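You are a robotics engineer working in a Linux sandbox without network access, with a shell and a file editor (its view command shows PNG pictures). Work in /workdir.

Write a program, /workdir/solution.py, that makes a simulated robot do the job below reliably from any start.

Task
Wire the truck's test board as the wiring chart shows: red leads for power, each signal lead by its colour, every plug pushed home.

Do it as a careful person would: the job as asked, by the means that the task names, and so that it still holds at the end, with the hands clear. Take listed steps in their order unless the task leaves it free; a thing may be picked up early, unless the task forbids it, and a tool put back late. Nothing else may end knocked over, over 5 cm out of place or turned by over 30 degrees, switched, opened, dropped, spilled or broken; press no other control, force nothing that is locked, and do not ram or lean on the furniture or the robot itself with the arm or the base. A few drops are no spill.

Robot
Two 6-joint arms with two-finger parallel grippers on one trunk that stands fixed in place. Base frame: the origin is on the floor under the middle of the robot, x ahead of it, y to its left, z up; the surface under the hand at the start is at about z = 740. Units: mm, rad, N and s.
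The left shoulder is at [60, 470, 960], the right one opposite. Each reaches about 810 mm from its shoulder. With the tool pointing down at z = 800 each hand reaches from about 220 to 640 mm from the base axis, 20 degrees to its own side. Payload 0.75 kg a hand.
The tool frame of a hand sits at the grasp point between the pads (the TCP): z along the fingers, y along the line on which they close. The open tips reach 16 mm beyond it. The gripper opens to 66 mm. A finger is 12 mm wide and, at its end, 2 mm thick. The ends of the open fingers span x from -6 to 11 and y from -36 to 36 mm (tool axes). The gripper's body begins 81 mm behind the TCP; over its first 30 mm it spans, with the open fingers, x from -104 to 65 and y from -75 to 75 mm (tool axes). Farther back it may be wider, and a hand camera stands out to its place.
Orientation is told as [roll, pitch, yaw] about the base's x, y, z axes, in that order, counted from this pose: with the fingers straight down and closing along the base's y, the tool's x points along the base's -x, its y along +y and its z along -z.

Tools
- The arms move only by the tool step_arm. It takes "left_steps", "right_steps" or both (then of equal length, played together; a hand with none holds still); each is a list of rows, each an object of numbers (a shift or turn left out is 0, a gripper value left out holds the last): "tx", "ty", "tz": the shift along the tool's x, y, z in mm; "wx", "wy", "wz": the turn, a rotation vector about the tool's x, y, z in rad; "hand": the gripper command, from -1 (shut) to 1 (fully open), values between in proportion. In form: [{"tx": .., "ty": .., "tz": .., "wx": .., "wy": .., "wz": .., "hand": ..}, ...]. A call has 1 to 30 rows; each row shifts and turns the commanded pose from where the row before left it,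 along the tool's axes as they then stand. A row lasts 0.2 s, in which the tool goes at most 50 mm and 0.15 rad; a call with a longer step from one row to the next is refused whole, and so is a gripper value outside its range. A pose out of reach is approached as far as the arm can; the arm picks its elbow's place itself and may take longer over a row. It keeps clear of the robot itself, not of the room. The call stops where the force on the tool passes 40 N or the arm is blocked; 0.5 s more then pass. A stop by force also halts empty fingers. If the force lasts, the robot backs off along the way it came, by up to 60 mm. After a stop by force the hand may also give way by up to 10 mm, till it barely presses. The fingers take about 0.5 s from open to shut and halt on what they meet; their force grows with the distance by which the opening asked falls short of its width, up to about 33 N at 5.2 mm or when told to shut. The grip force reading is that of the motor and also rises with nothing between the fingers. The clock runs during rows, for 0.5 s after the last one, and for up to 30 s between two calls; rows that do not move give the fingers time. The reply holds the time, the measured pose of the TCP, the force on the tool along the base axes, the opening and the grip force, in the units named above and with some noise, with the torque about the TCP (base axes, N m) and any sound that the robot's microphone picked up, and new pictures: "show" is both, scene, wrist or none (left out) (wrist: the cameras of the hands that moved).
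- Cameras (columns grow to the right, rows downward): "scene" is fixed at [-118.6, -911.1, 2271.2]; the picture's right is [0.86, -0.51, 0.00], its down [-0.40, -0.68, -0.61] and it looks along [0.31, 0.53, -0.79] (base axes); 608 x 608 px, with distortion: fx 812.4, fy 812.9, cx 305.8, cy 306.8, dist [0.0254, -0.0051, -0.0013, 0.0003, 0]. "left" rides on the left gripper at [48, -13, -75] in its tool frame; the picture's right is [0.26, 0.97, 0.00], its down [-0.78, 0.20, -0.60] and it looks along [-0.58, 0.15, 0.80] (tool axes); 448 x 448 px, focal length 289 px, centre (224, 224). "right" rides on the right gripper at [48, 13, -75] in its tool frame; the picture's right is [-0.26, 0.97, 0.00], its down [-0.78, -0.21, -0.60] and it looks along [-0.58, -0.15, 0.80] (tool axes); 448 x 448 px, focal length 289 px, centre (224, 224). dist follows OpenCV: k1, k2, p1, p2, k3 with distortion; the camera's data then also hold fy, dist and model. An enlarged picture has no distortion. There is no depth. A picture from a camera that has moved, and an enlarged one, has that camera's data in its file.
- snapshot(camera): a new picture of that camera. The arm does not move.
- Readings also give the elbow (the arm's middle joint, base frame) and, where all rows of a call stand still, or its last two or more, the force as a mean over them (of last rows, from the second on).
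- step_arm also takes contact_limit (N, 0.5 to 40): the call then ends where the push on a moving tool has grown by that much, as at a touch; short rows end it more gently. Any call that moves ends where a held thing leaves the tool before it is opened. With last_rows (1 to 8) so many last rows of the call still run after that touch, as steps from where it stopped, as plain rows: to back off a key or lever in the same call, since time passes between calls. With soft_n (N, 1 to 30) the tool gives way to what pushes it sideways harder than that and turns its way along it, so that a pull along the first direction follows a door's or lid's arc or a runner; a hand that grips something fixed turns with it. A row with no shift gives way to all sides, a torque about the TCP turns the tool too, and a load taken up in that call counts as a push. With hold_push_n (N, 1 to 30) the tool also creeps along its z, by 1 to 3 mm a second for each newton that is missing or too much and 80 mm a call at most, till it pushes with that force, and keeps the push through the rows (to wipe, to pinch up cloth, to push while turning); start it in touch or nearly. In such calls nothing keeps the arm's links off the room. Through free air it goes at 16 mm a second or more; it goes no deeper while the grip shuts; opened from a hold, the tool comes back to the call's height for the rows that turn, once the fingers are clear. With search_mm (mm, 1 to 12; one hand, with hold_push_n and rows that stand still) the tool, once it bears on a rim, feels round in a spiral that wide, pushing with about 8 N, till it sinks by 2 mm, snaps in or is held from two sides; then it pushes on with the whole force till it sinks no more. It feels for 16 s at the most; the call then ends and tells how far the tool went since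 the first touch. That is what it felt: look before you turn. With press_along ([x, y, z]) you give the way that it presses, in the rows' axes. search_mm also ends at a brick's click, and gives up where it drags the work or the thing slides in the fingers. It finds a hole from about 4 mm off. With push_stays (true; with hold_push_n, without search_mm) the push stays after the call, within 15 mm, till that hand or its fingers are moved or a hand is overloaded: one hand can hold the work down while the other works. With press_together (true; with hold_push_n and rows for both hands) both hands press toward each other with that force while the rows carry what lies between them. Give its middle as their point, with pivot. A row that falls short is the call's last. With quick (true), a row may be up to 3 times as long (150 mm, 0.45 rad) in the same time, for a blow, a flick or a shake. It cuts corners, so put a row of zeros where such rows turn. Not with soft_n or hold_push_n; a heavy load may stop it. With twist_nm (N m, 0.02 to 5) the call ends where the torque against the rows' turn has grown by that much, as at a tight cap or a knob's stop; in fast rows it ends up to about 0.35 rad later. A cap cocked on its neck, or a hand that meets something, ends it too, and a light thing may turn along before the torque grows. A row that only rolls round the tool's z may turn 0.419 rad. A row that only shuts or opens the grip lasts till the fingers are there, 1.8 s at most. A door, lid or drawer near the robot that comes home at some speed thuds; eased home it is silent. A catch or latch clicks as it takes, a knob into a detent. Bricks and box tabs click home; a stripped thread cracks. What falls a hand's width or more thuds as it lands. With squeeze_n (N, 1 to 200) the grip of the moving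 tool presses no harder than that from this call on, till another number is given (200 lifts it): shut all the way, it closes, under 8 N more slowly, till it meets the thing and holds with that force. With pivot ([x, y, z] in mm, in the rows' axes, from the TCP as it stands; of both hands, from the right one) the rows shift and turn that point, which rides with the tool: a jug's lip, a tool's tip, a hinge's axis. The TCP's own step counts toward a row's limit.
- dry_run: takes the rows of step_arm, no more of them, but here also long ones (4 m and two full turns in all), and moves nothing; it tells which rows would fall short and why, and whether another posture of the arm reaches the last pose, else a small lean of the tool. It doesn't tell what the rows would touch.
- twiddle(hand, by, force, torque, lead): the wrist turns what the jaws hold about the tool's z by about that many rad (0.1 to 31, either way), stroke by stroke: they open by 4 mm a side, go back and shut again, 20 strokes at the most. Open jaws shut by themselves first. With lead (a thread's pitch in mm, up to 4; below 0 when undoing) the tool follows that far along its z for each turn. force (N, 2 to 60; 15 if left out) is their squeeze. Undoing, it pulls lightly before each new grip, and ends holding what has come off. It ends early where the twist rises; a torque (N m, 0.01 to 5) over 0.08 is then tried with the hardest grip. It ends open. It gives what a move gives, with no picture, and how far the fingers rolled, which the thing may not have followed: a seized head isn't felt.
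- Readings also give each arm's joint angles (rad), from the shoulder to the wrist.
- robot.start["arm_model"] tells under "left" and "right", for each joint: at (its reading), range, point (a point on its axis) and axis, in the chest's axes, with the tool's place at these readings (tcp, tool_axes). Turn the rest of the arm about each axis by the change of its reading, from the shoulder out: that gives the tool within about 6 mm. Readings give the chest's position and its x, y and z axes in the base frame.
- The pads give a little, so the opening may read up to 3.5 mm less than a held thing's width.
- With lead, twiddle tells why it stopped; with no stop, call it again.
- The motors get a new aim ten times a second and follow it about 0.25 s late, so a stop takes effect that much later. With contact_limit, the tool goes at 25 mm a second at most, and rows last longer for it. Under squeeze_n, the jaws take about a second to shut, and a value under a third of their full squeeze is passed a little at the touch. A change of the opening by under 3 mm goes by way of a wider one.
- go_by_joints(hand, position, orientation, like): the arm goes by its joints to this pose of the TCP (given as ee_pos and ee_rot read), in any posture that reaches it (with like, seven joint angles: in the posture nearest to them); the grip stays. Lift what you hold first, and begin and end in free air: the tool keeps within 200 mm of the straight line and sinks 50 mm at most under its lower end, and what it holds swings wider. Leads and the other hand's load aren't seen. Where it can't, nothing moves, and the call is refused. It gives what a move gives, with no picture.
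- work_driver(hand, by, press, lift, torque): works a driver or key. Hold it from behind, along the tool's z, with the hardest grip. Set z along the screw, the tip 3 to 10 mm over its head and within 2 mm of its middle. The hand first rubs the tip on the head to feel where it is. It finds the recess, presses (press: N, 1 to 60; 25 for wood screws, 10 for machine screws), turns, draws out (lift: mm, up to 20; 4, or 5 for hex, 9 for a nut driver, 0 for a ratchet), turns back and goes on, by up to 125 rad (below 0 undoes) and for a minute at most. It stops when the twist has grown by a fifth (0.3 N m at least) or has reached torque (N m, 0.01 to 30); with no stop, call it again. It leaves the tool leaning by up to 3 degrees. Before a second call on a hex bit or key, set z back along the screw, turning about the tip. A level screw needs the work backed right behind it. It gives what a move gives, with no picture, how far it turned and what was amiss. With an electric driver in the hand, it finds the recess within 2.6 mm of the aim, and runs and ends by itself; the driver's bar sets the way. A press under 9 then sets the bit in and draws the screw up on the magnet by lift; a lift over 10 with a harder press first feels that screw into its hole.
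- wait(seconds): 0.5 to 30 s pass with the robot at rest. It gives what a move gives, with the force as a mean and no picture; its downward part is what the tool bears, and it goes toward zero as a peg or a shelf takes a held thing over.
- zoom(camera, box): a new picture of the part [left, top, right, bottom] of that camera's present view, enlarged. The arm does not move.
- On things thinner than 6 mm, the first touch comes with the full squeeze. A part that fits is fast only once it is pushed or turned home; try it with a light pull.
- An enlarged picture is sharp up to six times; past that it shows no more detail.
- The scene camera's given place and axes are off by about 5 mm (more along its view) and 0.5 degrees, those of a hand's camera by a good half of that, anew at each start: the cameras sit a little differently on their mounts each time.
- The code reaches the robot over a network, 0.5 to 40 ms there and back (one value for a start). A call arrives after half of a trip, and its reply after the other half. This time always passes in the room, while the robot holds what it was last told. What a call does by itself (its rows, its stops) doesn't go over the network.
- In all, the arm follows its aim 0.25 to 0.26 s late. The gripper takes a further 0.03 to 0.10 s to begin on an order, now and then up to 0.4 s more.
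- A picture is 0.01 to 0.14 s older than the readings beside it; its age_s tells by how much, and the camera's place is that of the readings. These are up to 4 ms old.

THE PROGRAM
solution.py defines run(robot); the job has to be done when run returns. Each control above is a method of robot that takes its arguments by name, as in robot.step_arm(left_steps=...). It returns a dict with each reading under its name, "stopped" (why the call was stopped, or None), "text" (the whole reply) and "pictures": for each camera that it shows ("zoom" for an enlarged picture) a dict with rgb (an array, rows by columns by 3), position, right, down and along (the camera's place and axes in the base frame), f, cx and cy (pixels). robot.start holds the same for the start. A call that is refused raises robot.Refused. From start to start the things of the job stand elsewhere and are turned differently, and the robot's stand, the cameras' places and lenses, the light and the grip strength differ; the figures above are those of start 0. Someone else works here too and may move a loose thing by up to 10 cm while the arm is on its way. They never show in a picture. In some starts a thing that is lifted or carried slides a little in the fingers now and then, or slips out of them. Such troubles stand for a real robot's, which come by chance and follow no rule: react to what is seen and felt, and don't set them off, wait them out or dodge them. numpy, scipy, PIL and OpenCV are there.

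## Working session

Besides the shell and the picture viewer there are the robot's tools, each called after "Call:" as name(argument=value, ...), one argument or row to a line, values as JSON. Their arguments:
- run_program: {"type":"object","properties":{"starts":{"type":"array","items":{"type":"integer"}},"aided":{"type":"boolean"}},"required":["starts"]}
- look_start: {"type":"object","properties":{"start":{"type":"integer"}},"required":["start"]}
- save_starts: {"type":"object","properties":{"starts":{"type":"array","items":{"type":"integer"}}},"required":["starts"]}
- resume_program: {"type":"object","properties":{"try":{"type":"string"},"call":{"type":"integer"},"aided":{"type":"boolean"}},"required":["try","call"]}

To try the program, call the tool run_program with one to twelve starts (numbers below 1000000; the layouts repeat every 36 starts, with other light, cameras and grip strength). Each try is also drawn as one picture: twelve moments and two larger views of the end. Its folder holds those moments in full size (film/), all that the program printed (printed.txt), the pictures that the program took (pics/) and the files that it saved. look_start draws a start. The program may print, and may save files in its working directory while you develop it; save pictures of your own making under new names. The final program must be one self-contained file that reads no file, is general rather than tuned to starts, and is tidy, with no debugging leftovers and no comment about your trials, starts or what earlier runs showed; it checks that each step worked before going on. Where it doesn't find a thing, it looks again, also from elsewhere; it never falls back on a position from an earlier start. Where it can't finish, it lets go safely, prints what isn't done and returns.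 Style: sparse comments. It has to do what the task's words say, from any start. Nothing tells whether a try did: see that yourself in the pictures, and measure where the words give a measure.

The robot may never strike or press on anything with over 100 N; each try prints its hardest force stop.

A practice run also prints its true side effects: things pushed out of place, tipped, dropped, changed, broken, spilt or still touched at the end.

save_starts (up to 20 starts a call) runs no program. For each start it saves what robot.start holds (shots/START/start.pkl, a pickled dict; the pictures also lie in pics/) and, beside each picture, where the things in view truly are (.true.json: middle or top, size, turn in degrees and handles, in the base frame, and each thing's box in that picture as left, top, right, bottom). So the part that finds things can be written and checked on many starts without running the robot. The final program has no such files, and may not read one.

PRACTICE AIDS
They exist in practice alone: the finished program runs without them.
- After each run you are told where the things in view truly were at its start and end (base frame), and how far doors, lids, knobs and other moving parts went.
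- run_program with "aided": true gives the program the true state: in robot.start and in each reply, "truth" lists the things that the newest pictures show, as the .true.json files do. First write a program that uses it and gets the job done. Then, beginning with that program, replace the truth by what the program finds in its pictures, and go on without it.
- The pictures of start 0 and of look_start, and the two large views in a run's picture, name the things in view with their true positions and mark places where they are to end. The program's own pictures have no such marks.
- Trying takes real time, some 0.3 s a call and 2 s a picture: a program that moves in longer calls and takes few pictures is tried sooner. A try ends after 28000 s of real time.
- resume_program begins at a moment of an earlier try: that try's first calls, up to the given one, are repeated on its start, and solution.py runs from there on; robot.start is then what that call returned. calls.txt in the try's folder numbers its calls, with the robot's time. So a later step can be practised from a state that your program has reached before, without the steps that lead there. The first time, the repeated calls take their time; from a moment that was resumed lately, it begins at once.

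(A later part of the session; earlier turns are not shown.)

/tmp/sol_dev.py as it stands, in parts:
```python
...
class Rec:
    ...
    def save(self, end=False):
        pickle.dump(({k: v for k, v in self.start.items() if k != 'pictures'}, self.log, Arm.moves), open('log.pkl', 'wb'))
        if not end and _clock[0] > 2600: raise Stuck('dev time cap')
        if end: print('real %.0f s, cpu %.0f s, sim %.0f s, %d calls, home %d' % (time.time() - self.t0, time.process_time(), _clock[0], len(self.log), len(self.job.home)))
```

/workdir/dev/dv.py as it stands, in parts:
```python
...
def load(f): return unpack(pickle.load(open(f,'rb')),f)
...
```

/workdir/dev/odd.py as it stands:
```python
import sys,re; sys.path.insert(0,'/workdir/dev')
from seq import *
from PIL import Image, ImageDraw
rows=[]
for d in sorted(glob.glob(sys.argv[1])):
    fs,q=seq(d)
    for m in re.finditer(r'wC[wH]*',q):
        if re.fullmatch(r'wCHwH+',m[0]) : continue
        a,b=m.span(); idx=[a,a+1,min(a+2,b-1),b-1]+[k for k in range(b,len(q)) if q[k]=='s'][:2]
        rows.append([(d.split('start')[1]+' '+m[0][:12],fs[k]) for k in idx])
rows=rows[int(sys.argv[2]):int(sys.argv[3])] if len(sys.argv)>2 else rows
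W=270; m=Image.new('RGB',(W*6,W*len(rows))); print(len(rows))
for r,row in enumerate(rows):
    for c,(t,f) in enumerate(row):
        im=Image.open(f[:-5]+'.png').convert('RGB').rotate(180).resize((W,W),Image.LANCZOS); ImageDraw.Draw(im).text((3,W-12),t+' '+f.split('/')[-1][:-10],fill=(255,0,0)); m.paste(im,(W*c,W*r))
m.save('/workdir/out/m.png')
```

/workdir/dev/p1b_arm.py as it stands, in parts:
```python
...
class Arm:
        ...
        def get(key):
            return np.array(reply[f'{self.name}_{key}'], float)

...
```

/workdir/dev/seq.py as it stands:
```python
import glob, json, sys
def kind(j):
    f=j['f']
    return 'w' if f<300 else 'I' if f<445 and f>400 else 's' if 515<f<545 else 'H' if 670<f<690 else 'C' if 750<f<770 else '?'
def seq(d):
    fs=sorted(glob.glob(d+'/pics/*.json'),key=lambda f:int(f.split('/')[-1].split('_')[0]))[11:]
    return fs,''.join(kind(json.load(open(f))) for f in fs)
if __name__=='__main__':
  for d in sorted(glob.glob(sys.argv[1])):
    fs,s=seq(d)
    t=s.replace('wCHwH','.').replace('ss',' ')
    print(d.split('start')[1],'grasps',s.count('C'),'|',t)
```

View /workdir/out/a1.png

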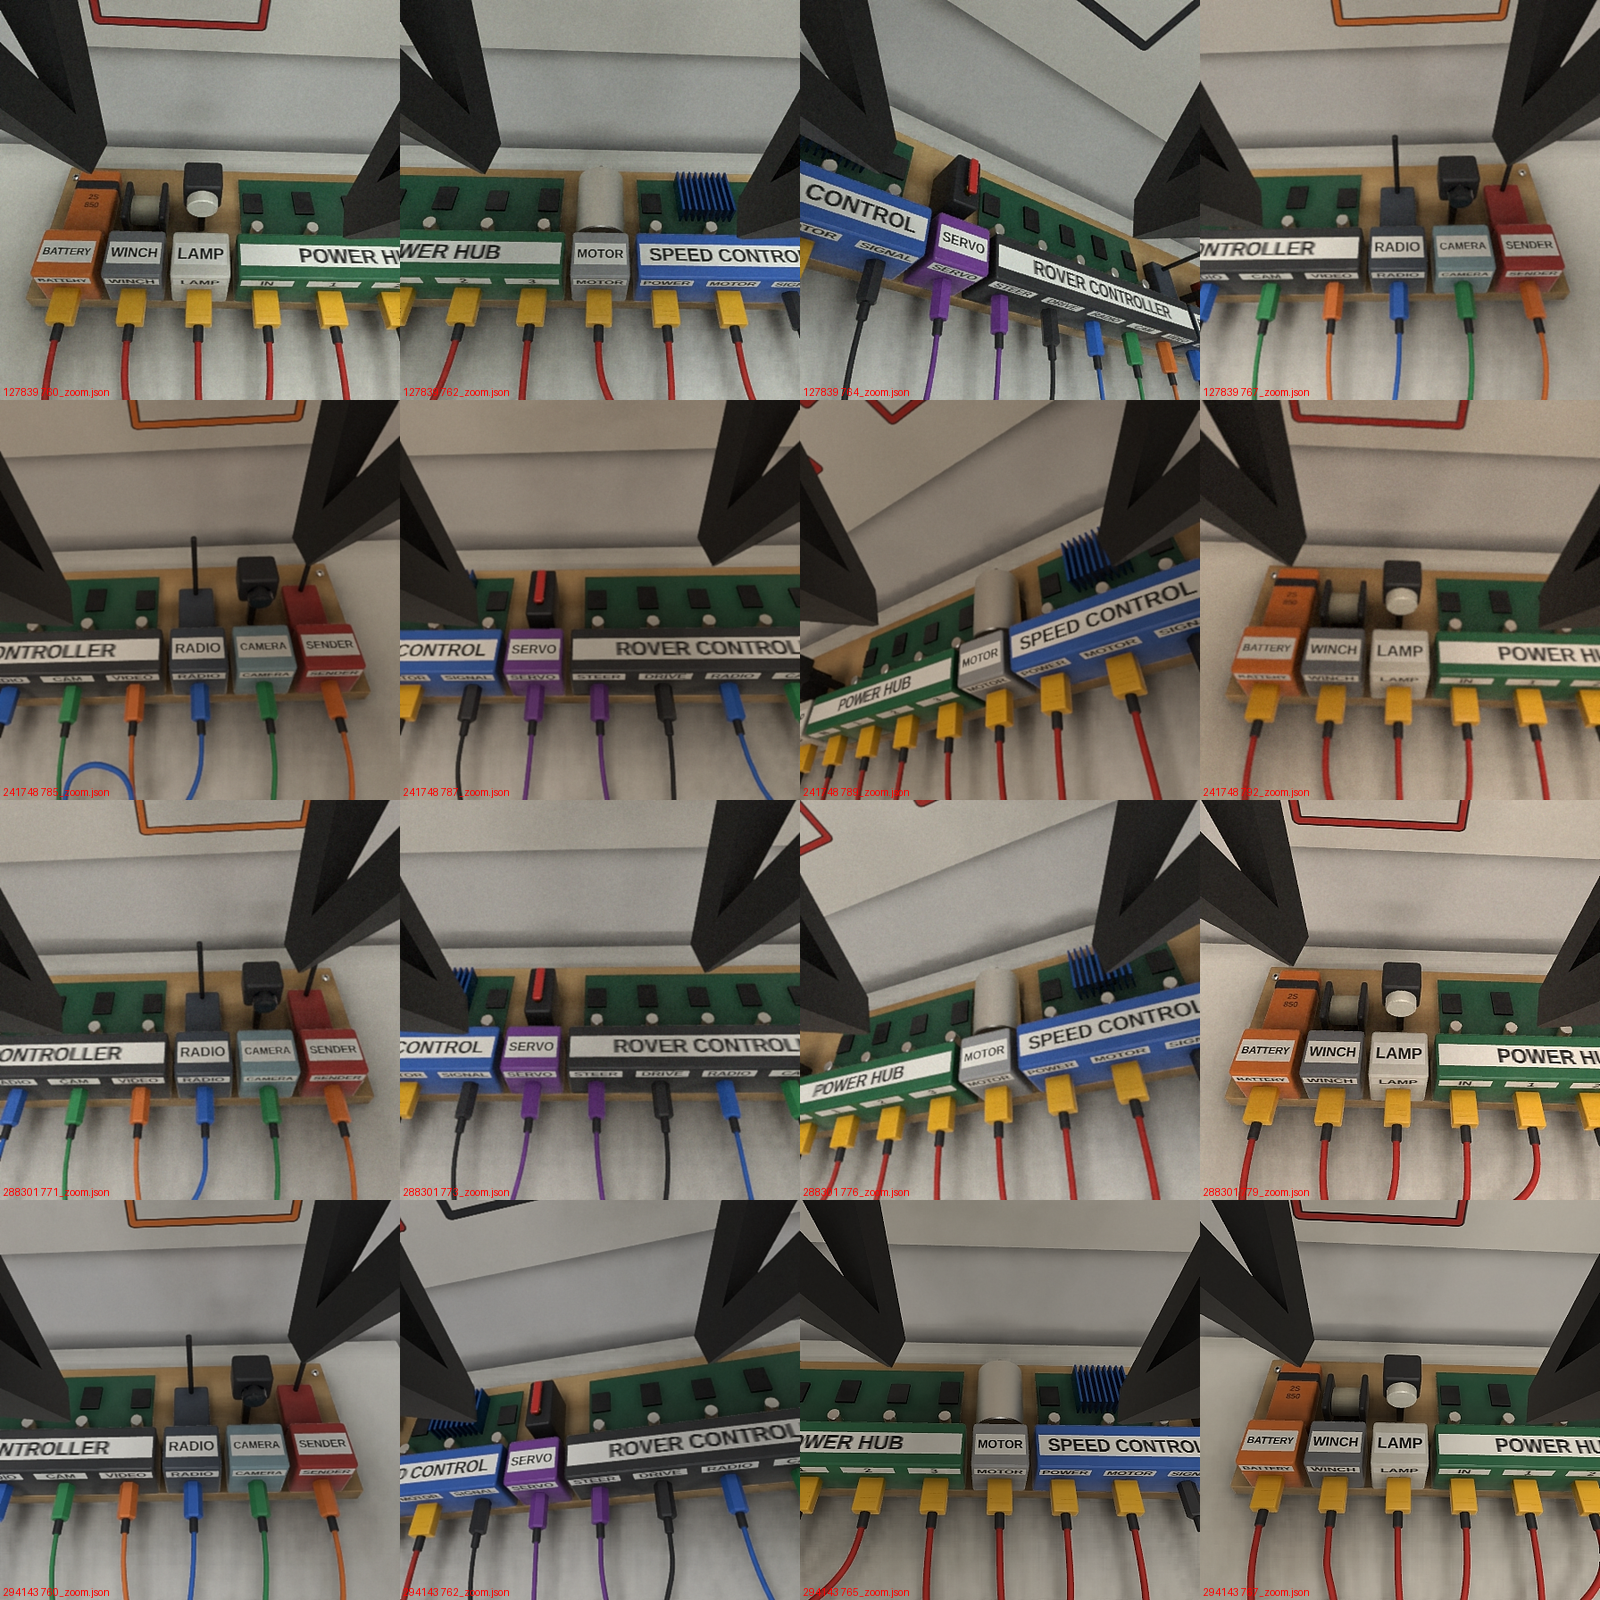

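View /workdir/out/a2.png

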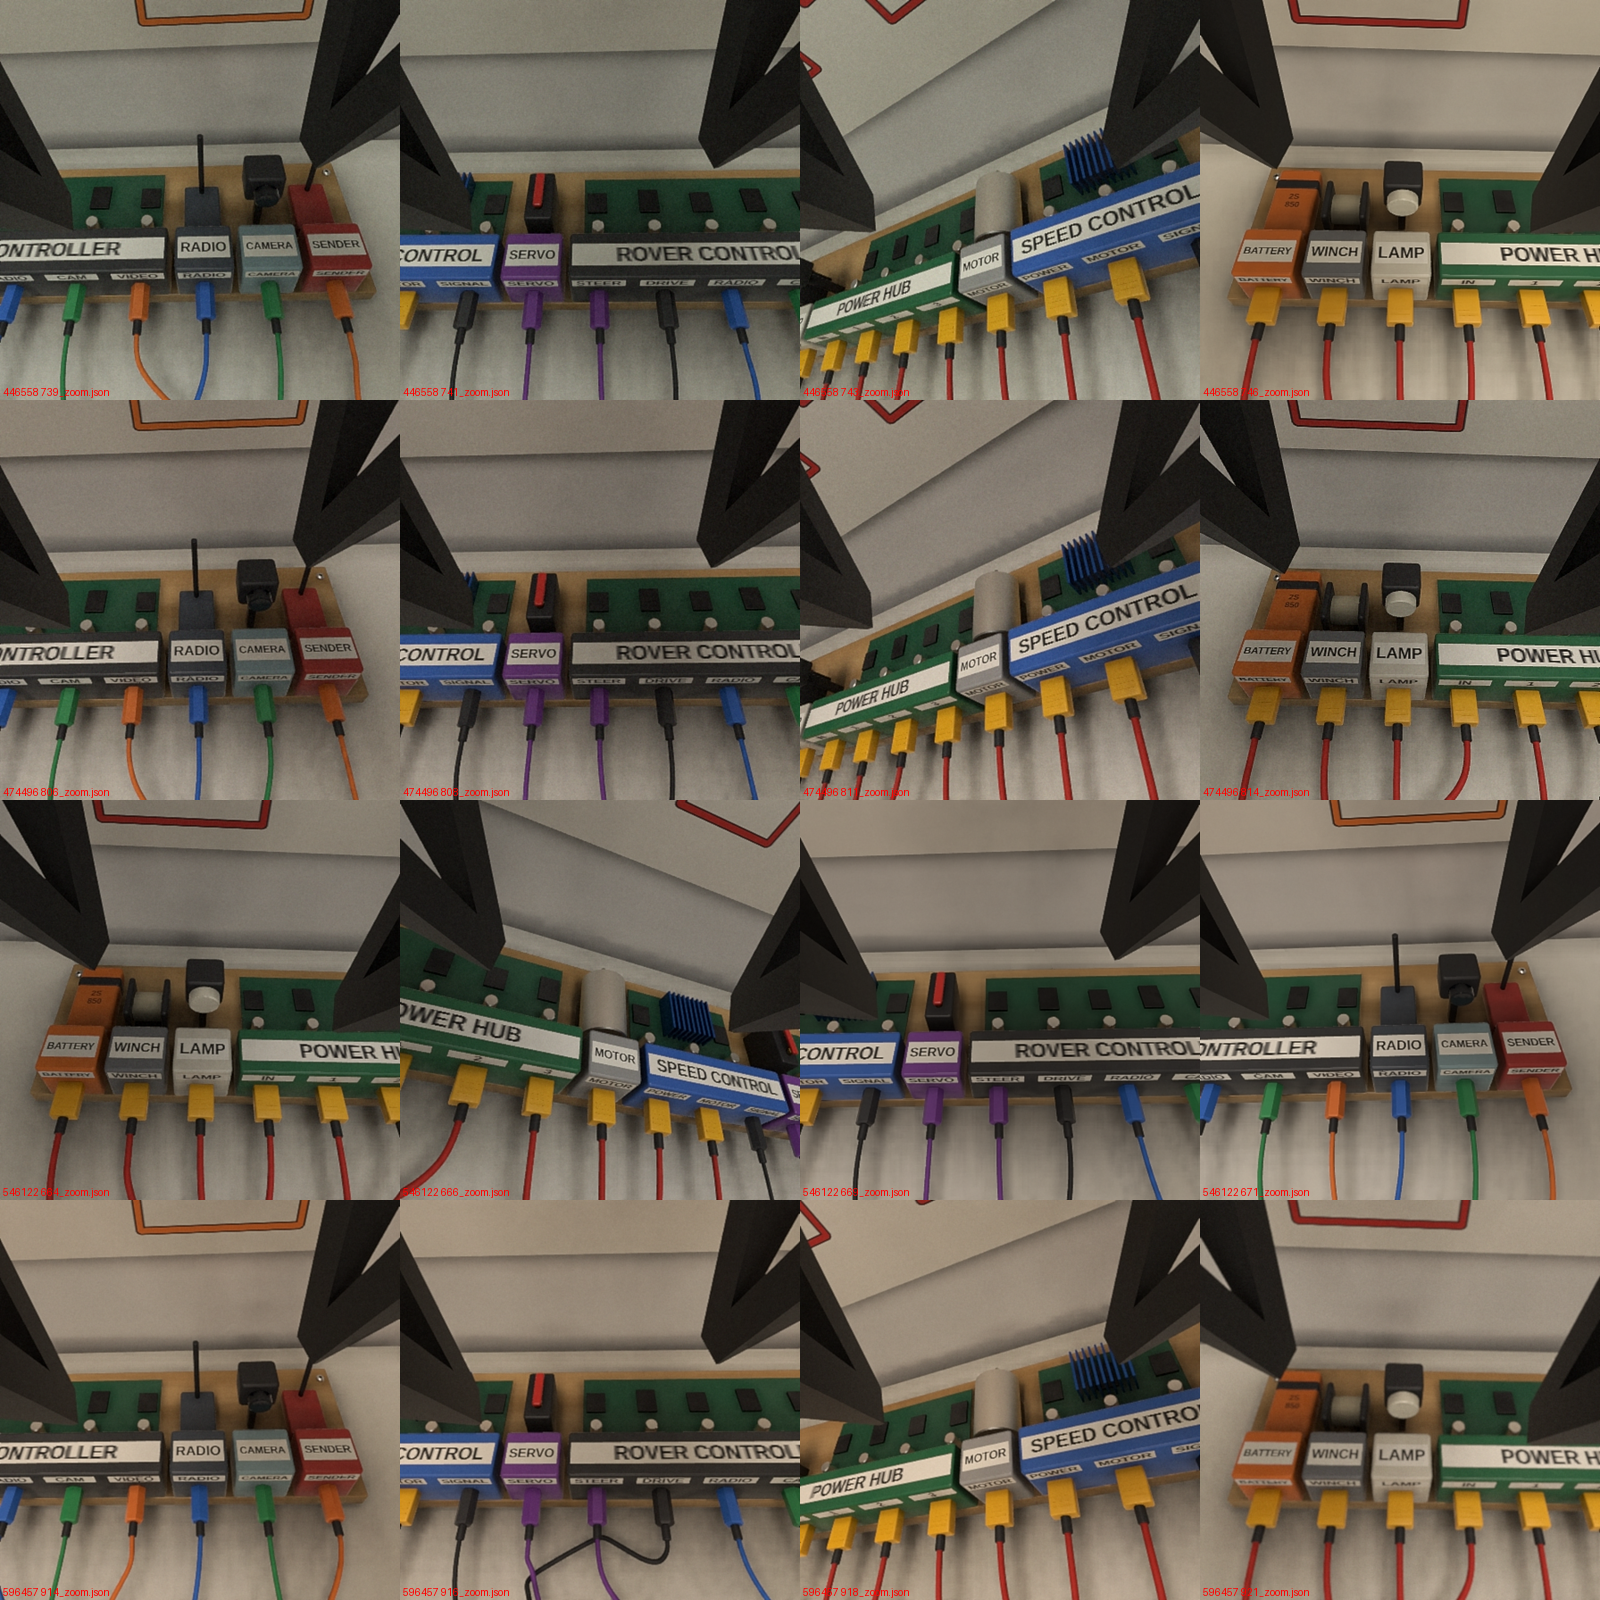

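View /workdir/out/a3.png

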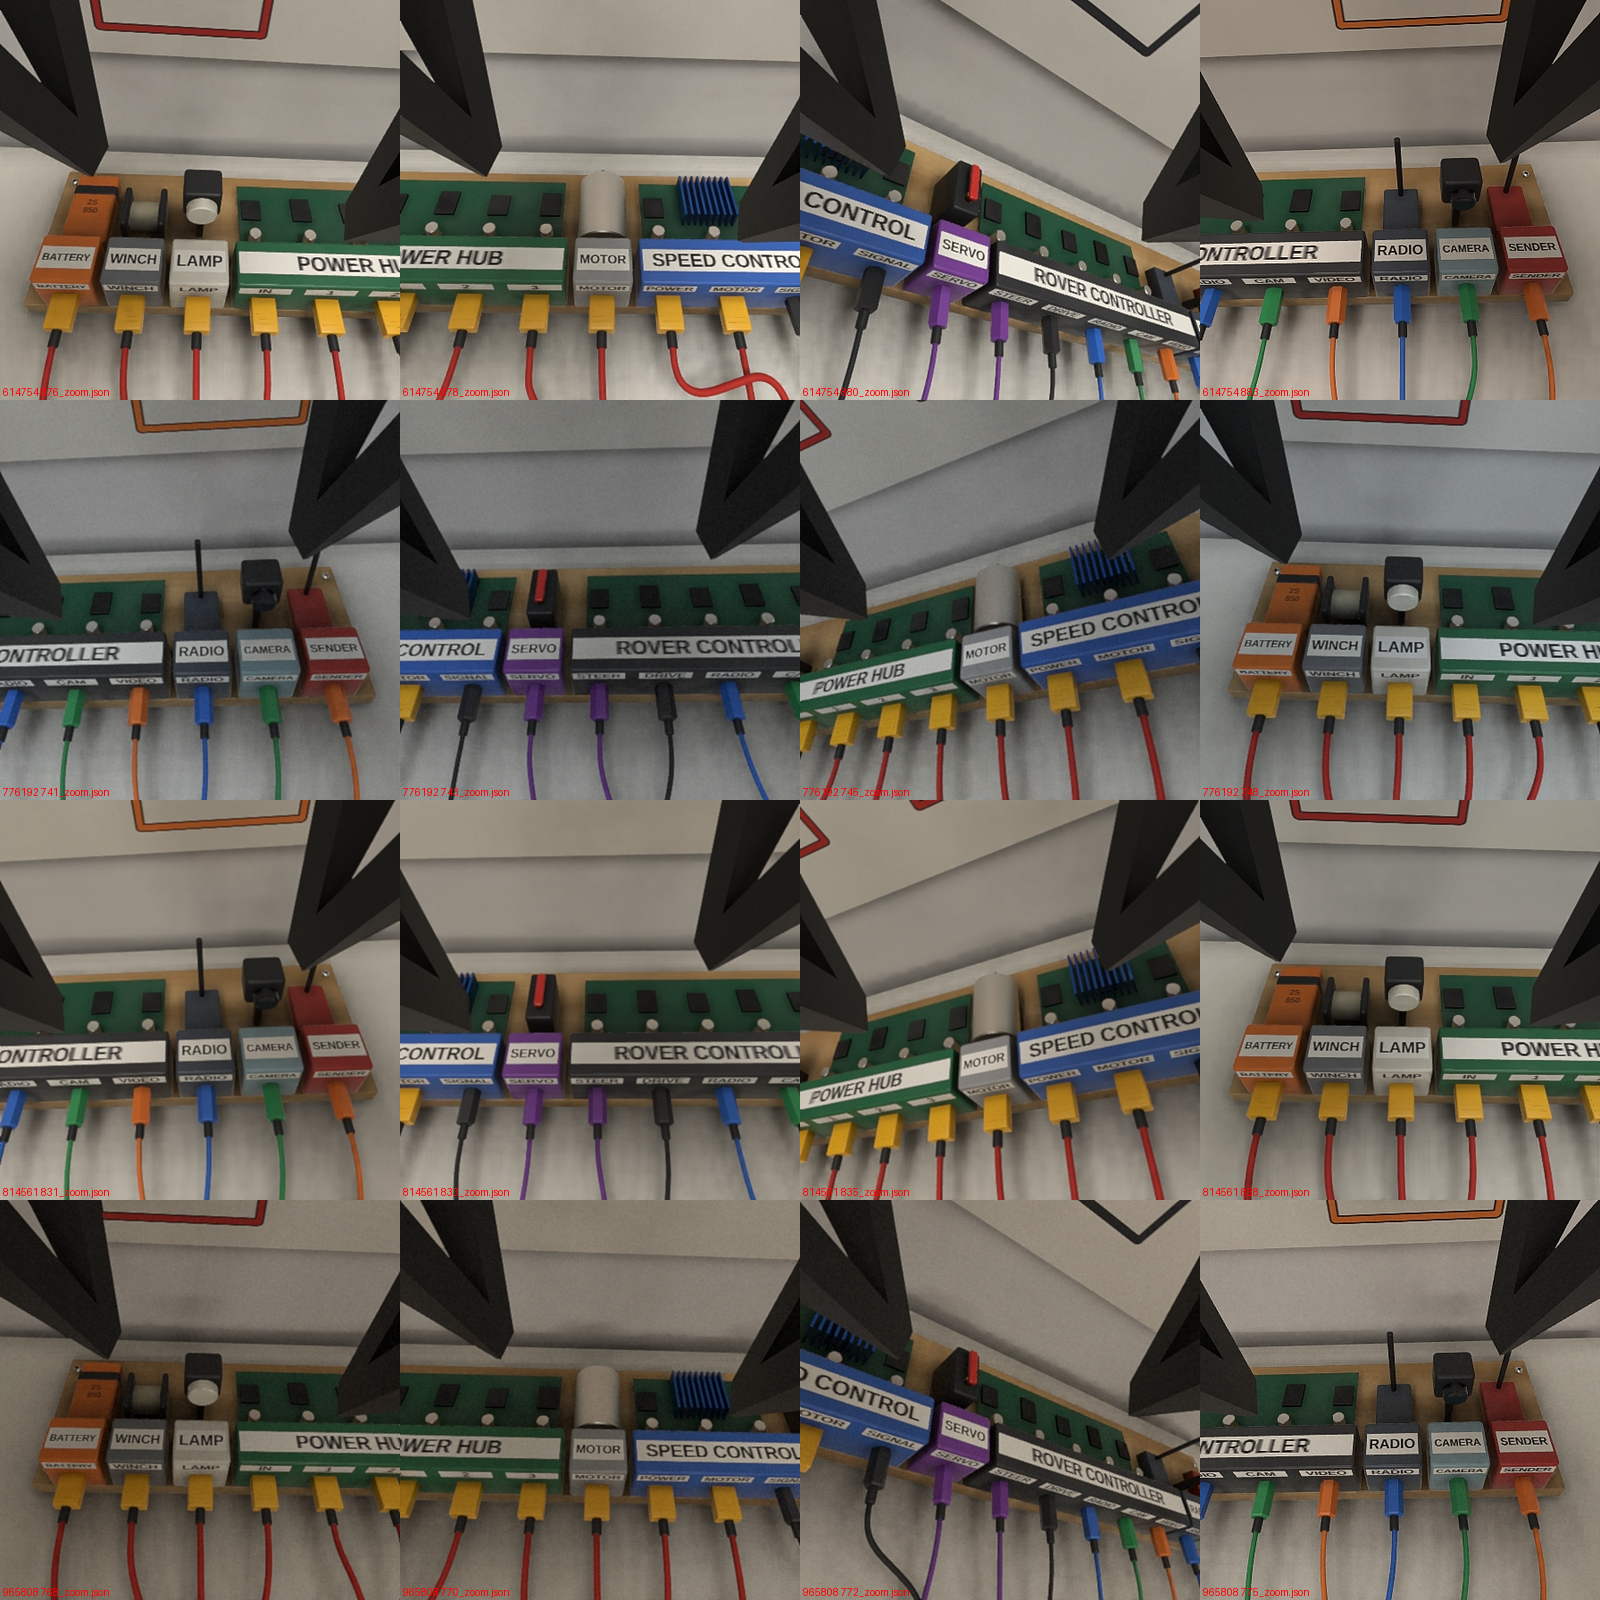

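```bash
cd /workdir; python3 dev/odd.py 'runs/039_*'; python3 - <<'E'
from PIL import Image, ImageDraw
import glob, json
d='runs/039_start241748'
fs = sorted(glob.glob(d+'/pics/*.json'), key=lambda f:int(f.split('/')[-1].split('_')[0]))
I=[f for f in fs if 400<json.load(open(f)).get('f',0)<445][-4:]
im=Image.open(I[2][:-5]+'.png').convert('RGB').rotate(180)
print(im.size)
s=im.size[0]/400
im.crop((int(90*s),int(220*s),int(370*s),int(360*s))).resize((1400,700),Image.LANCZOS).save('out/z.png')
E
for d in runs/039_*; do echo $d $(grep -c -i 'stop' $d/calls.txt); done; head -5 runs/039_start596457/calls.txt | cut -c1-300
```

```text
5
(448, 448)
runs/039_start127839 0
runs/039_start241748 0
runs/039_start288301 0
runs/039_start294143 0
runs/039_start446558 0
runs/039_start474496 0
runs/039_start546122 0
runs/039_start596457 0
runs/039_start614754 0
runs/039_start776192 0
runs/039_start814561 0
runs/039_start965808 0
1 0.1 s zoom
2 0.1 s zoom
3 2.5 s step_arm
4 2.5 s snapshot
5 5.5 s zoom
```

View /workdir/out/m.png

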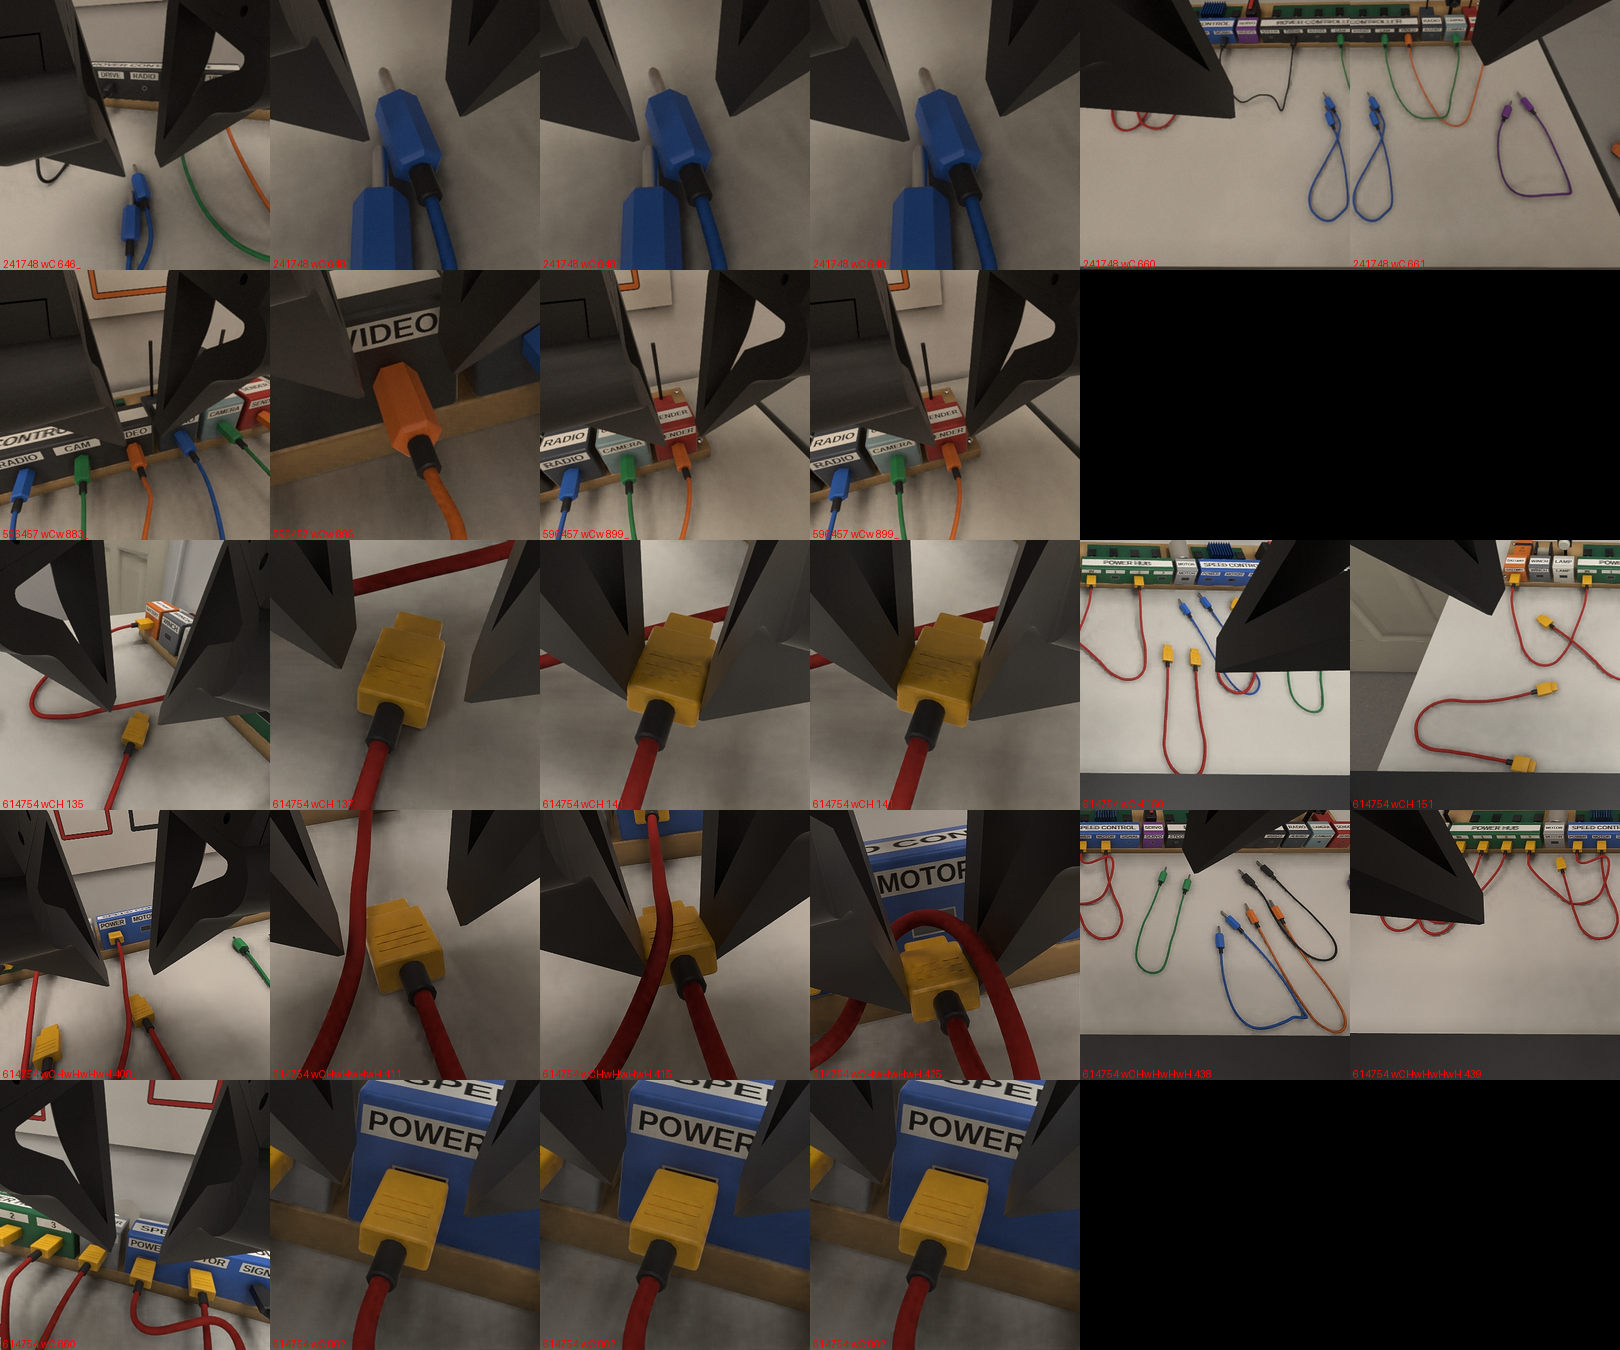

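View /workdir/out/z.png

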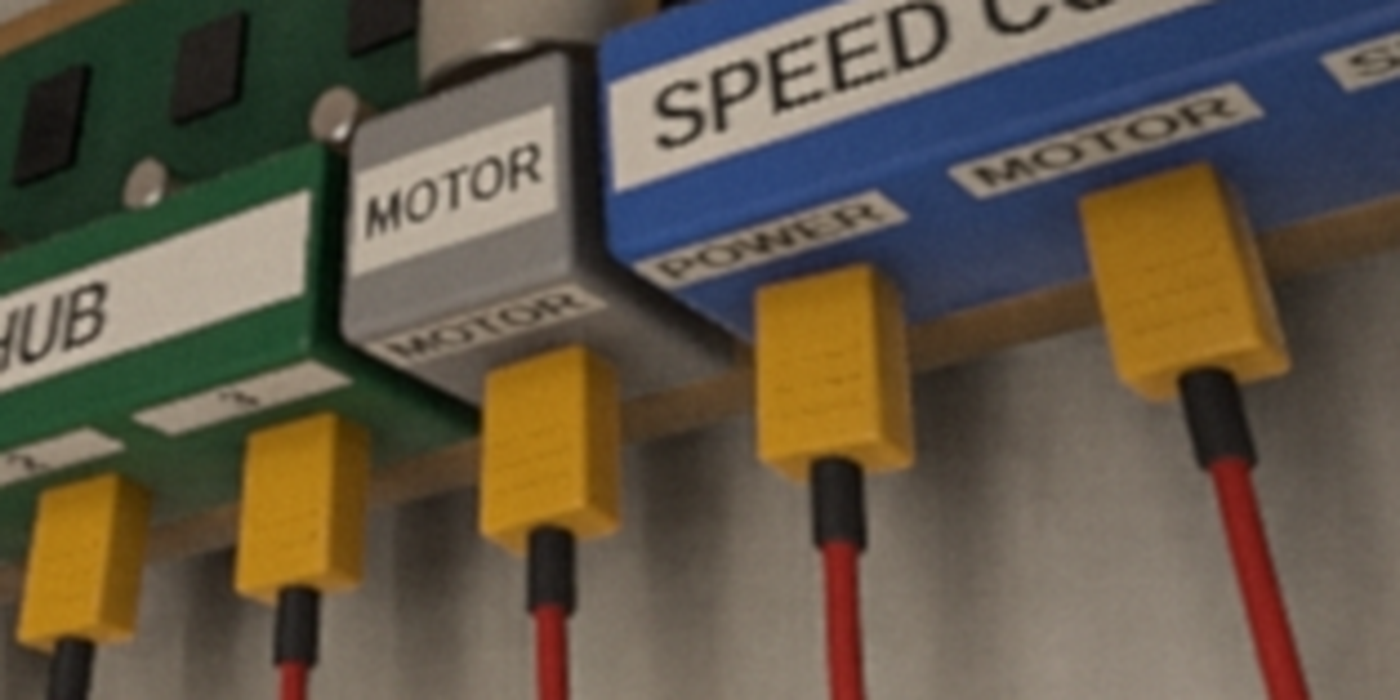

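```bash
cd /workdir; wc -l solution.py; python3 -m py_compile solution.py && echo ok; grep -nE "open\(|pickle|truth|imwrite|\.save\(|np\.load|aided" solution.py; echo ---; grep -n "print(" solution.py; echo ---; grep -n "#" solution.py | head -60; for d in runs/038_* runs/039_*; do cmp -s $d/solution.py solution.py || echo differs $d; done; sed -n 1,40p solution.py
```

```text
2002 solution.py
ok
---
1997:        print(trouble)
2002:            print(f'Not done: the {cable_of(colour)} lead between sockets {a + 1} and {b + 1}, counted from the left.')
---
36:# ---------------------------------------------------------------- geometry
212:# ---------------------------------------------------------------- the fingers
214:# Blade and root of a finger: x from the tip's middle, depth from the gripping face, z.
258:# ---------------------------------------------------------------- the board
480:# ---------------------------------------------------------------- the arms
723:# ---------------------------------------------------------------- plugs
757:# For each colour: where it lies in the plane of hues, and the mix of channels in which it stands out.
958:# ---------------------------------------------------------------- cables
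1109:# ---------------------------------------------------------------- planning
1121:# How a plug goes in: `grasp` is the hand's pose in the plug's frame, `slant` the plug's turn in the socket
1122:# and `twist` the angle by which the closing fingers turn it on the table.
1124:# How a cable is pinched: at a step of its path, the hand turned by `yaw` and the plugs lying toward `heading`;
1125:# `skew` is by how much the left leg is shorter than half the lead.
1127:# A lead to plug in: the first plug and its socket, the leads to be moved before and the area to be kept clear.
1562:# ---------------------------------------------------------------- the job
1696:    # -- looking
1792:    # -- moving a lead by its cable
1829:    # -- plugging in
"""Wires the test board: finds each lead with the hand cameras, plugs in both ends and checks them.

All places are in the board's frame (mm): the origin is the middle of the row of sockets,
x goes into the board, y to the left and z up.
"""
import collections
import functools
import itertools

import cv2
import numpy as np
from scipy.ndimage import gaussian_filter1d, minimum_filter1d
from scipy.spatial import ConvexHull
from scipy.spatial.transform import Rotation

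PITCH = 42.0
TABLE, TABLE_FRONT, TABLE_SIDE = -32.0, -330.0, 519.0
TOP = 22.0
HOUSINGS = [(0, 0, (190, 85, 30)), (1, 1, (88, 92, 102)), (2, 2, (175, 175, 168)), (3, 6, (28, 88, 55)),
            (7, 7, (115, 117, 125)), (8, 10, (35, 70, 150)), (11, 11, (100, 42, 130)), (12, 16, (42, 43, 46)),
            (17, 17, (52, 58, 75)), (18, 18, (112, 142, 152)), (19, 19, (150, 38, 40))]
POWER_SOCKETS = 10

SIZE = 448
FOCAL = 288.6
GAMMA = 2.2
DOWN = np.diag([-1.0, 1.0, -1.0])
TIPS = np.array([3.3, 0.0, 16.0])
OPENING = 66.0
CARRY = 35.0
JOINTS = [0, 1, 3, 4, 5, 6]
STIFFNESS = np.array([75.0, 185.0, 150.0, 25.0, 100.0, 10.0])
X, Y, Z = np.eye(3)


# ---------------------------------------------------------------- geometry

def turn(vector):
    return cv2.Rodrigues(np.asarray(vector, float))[0]
```

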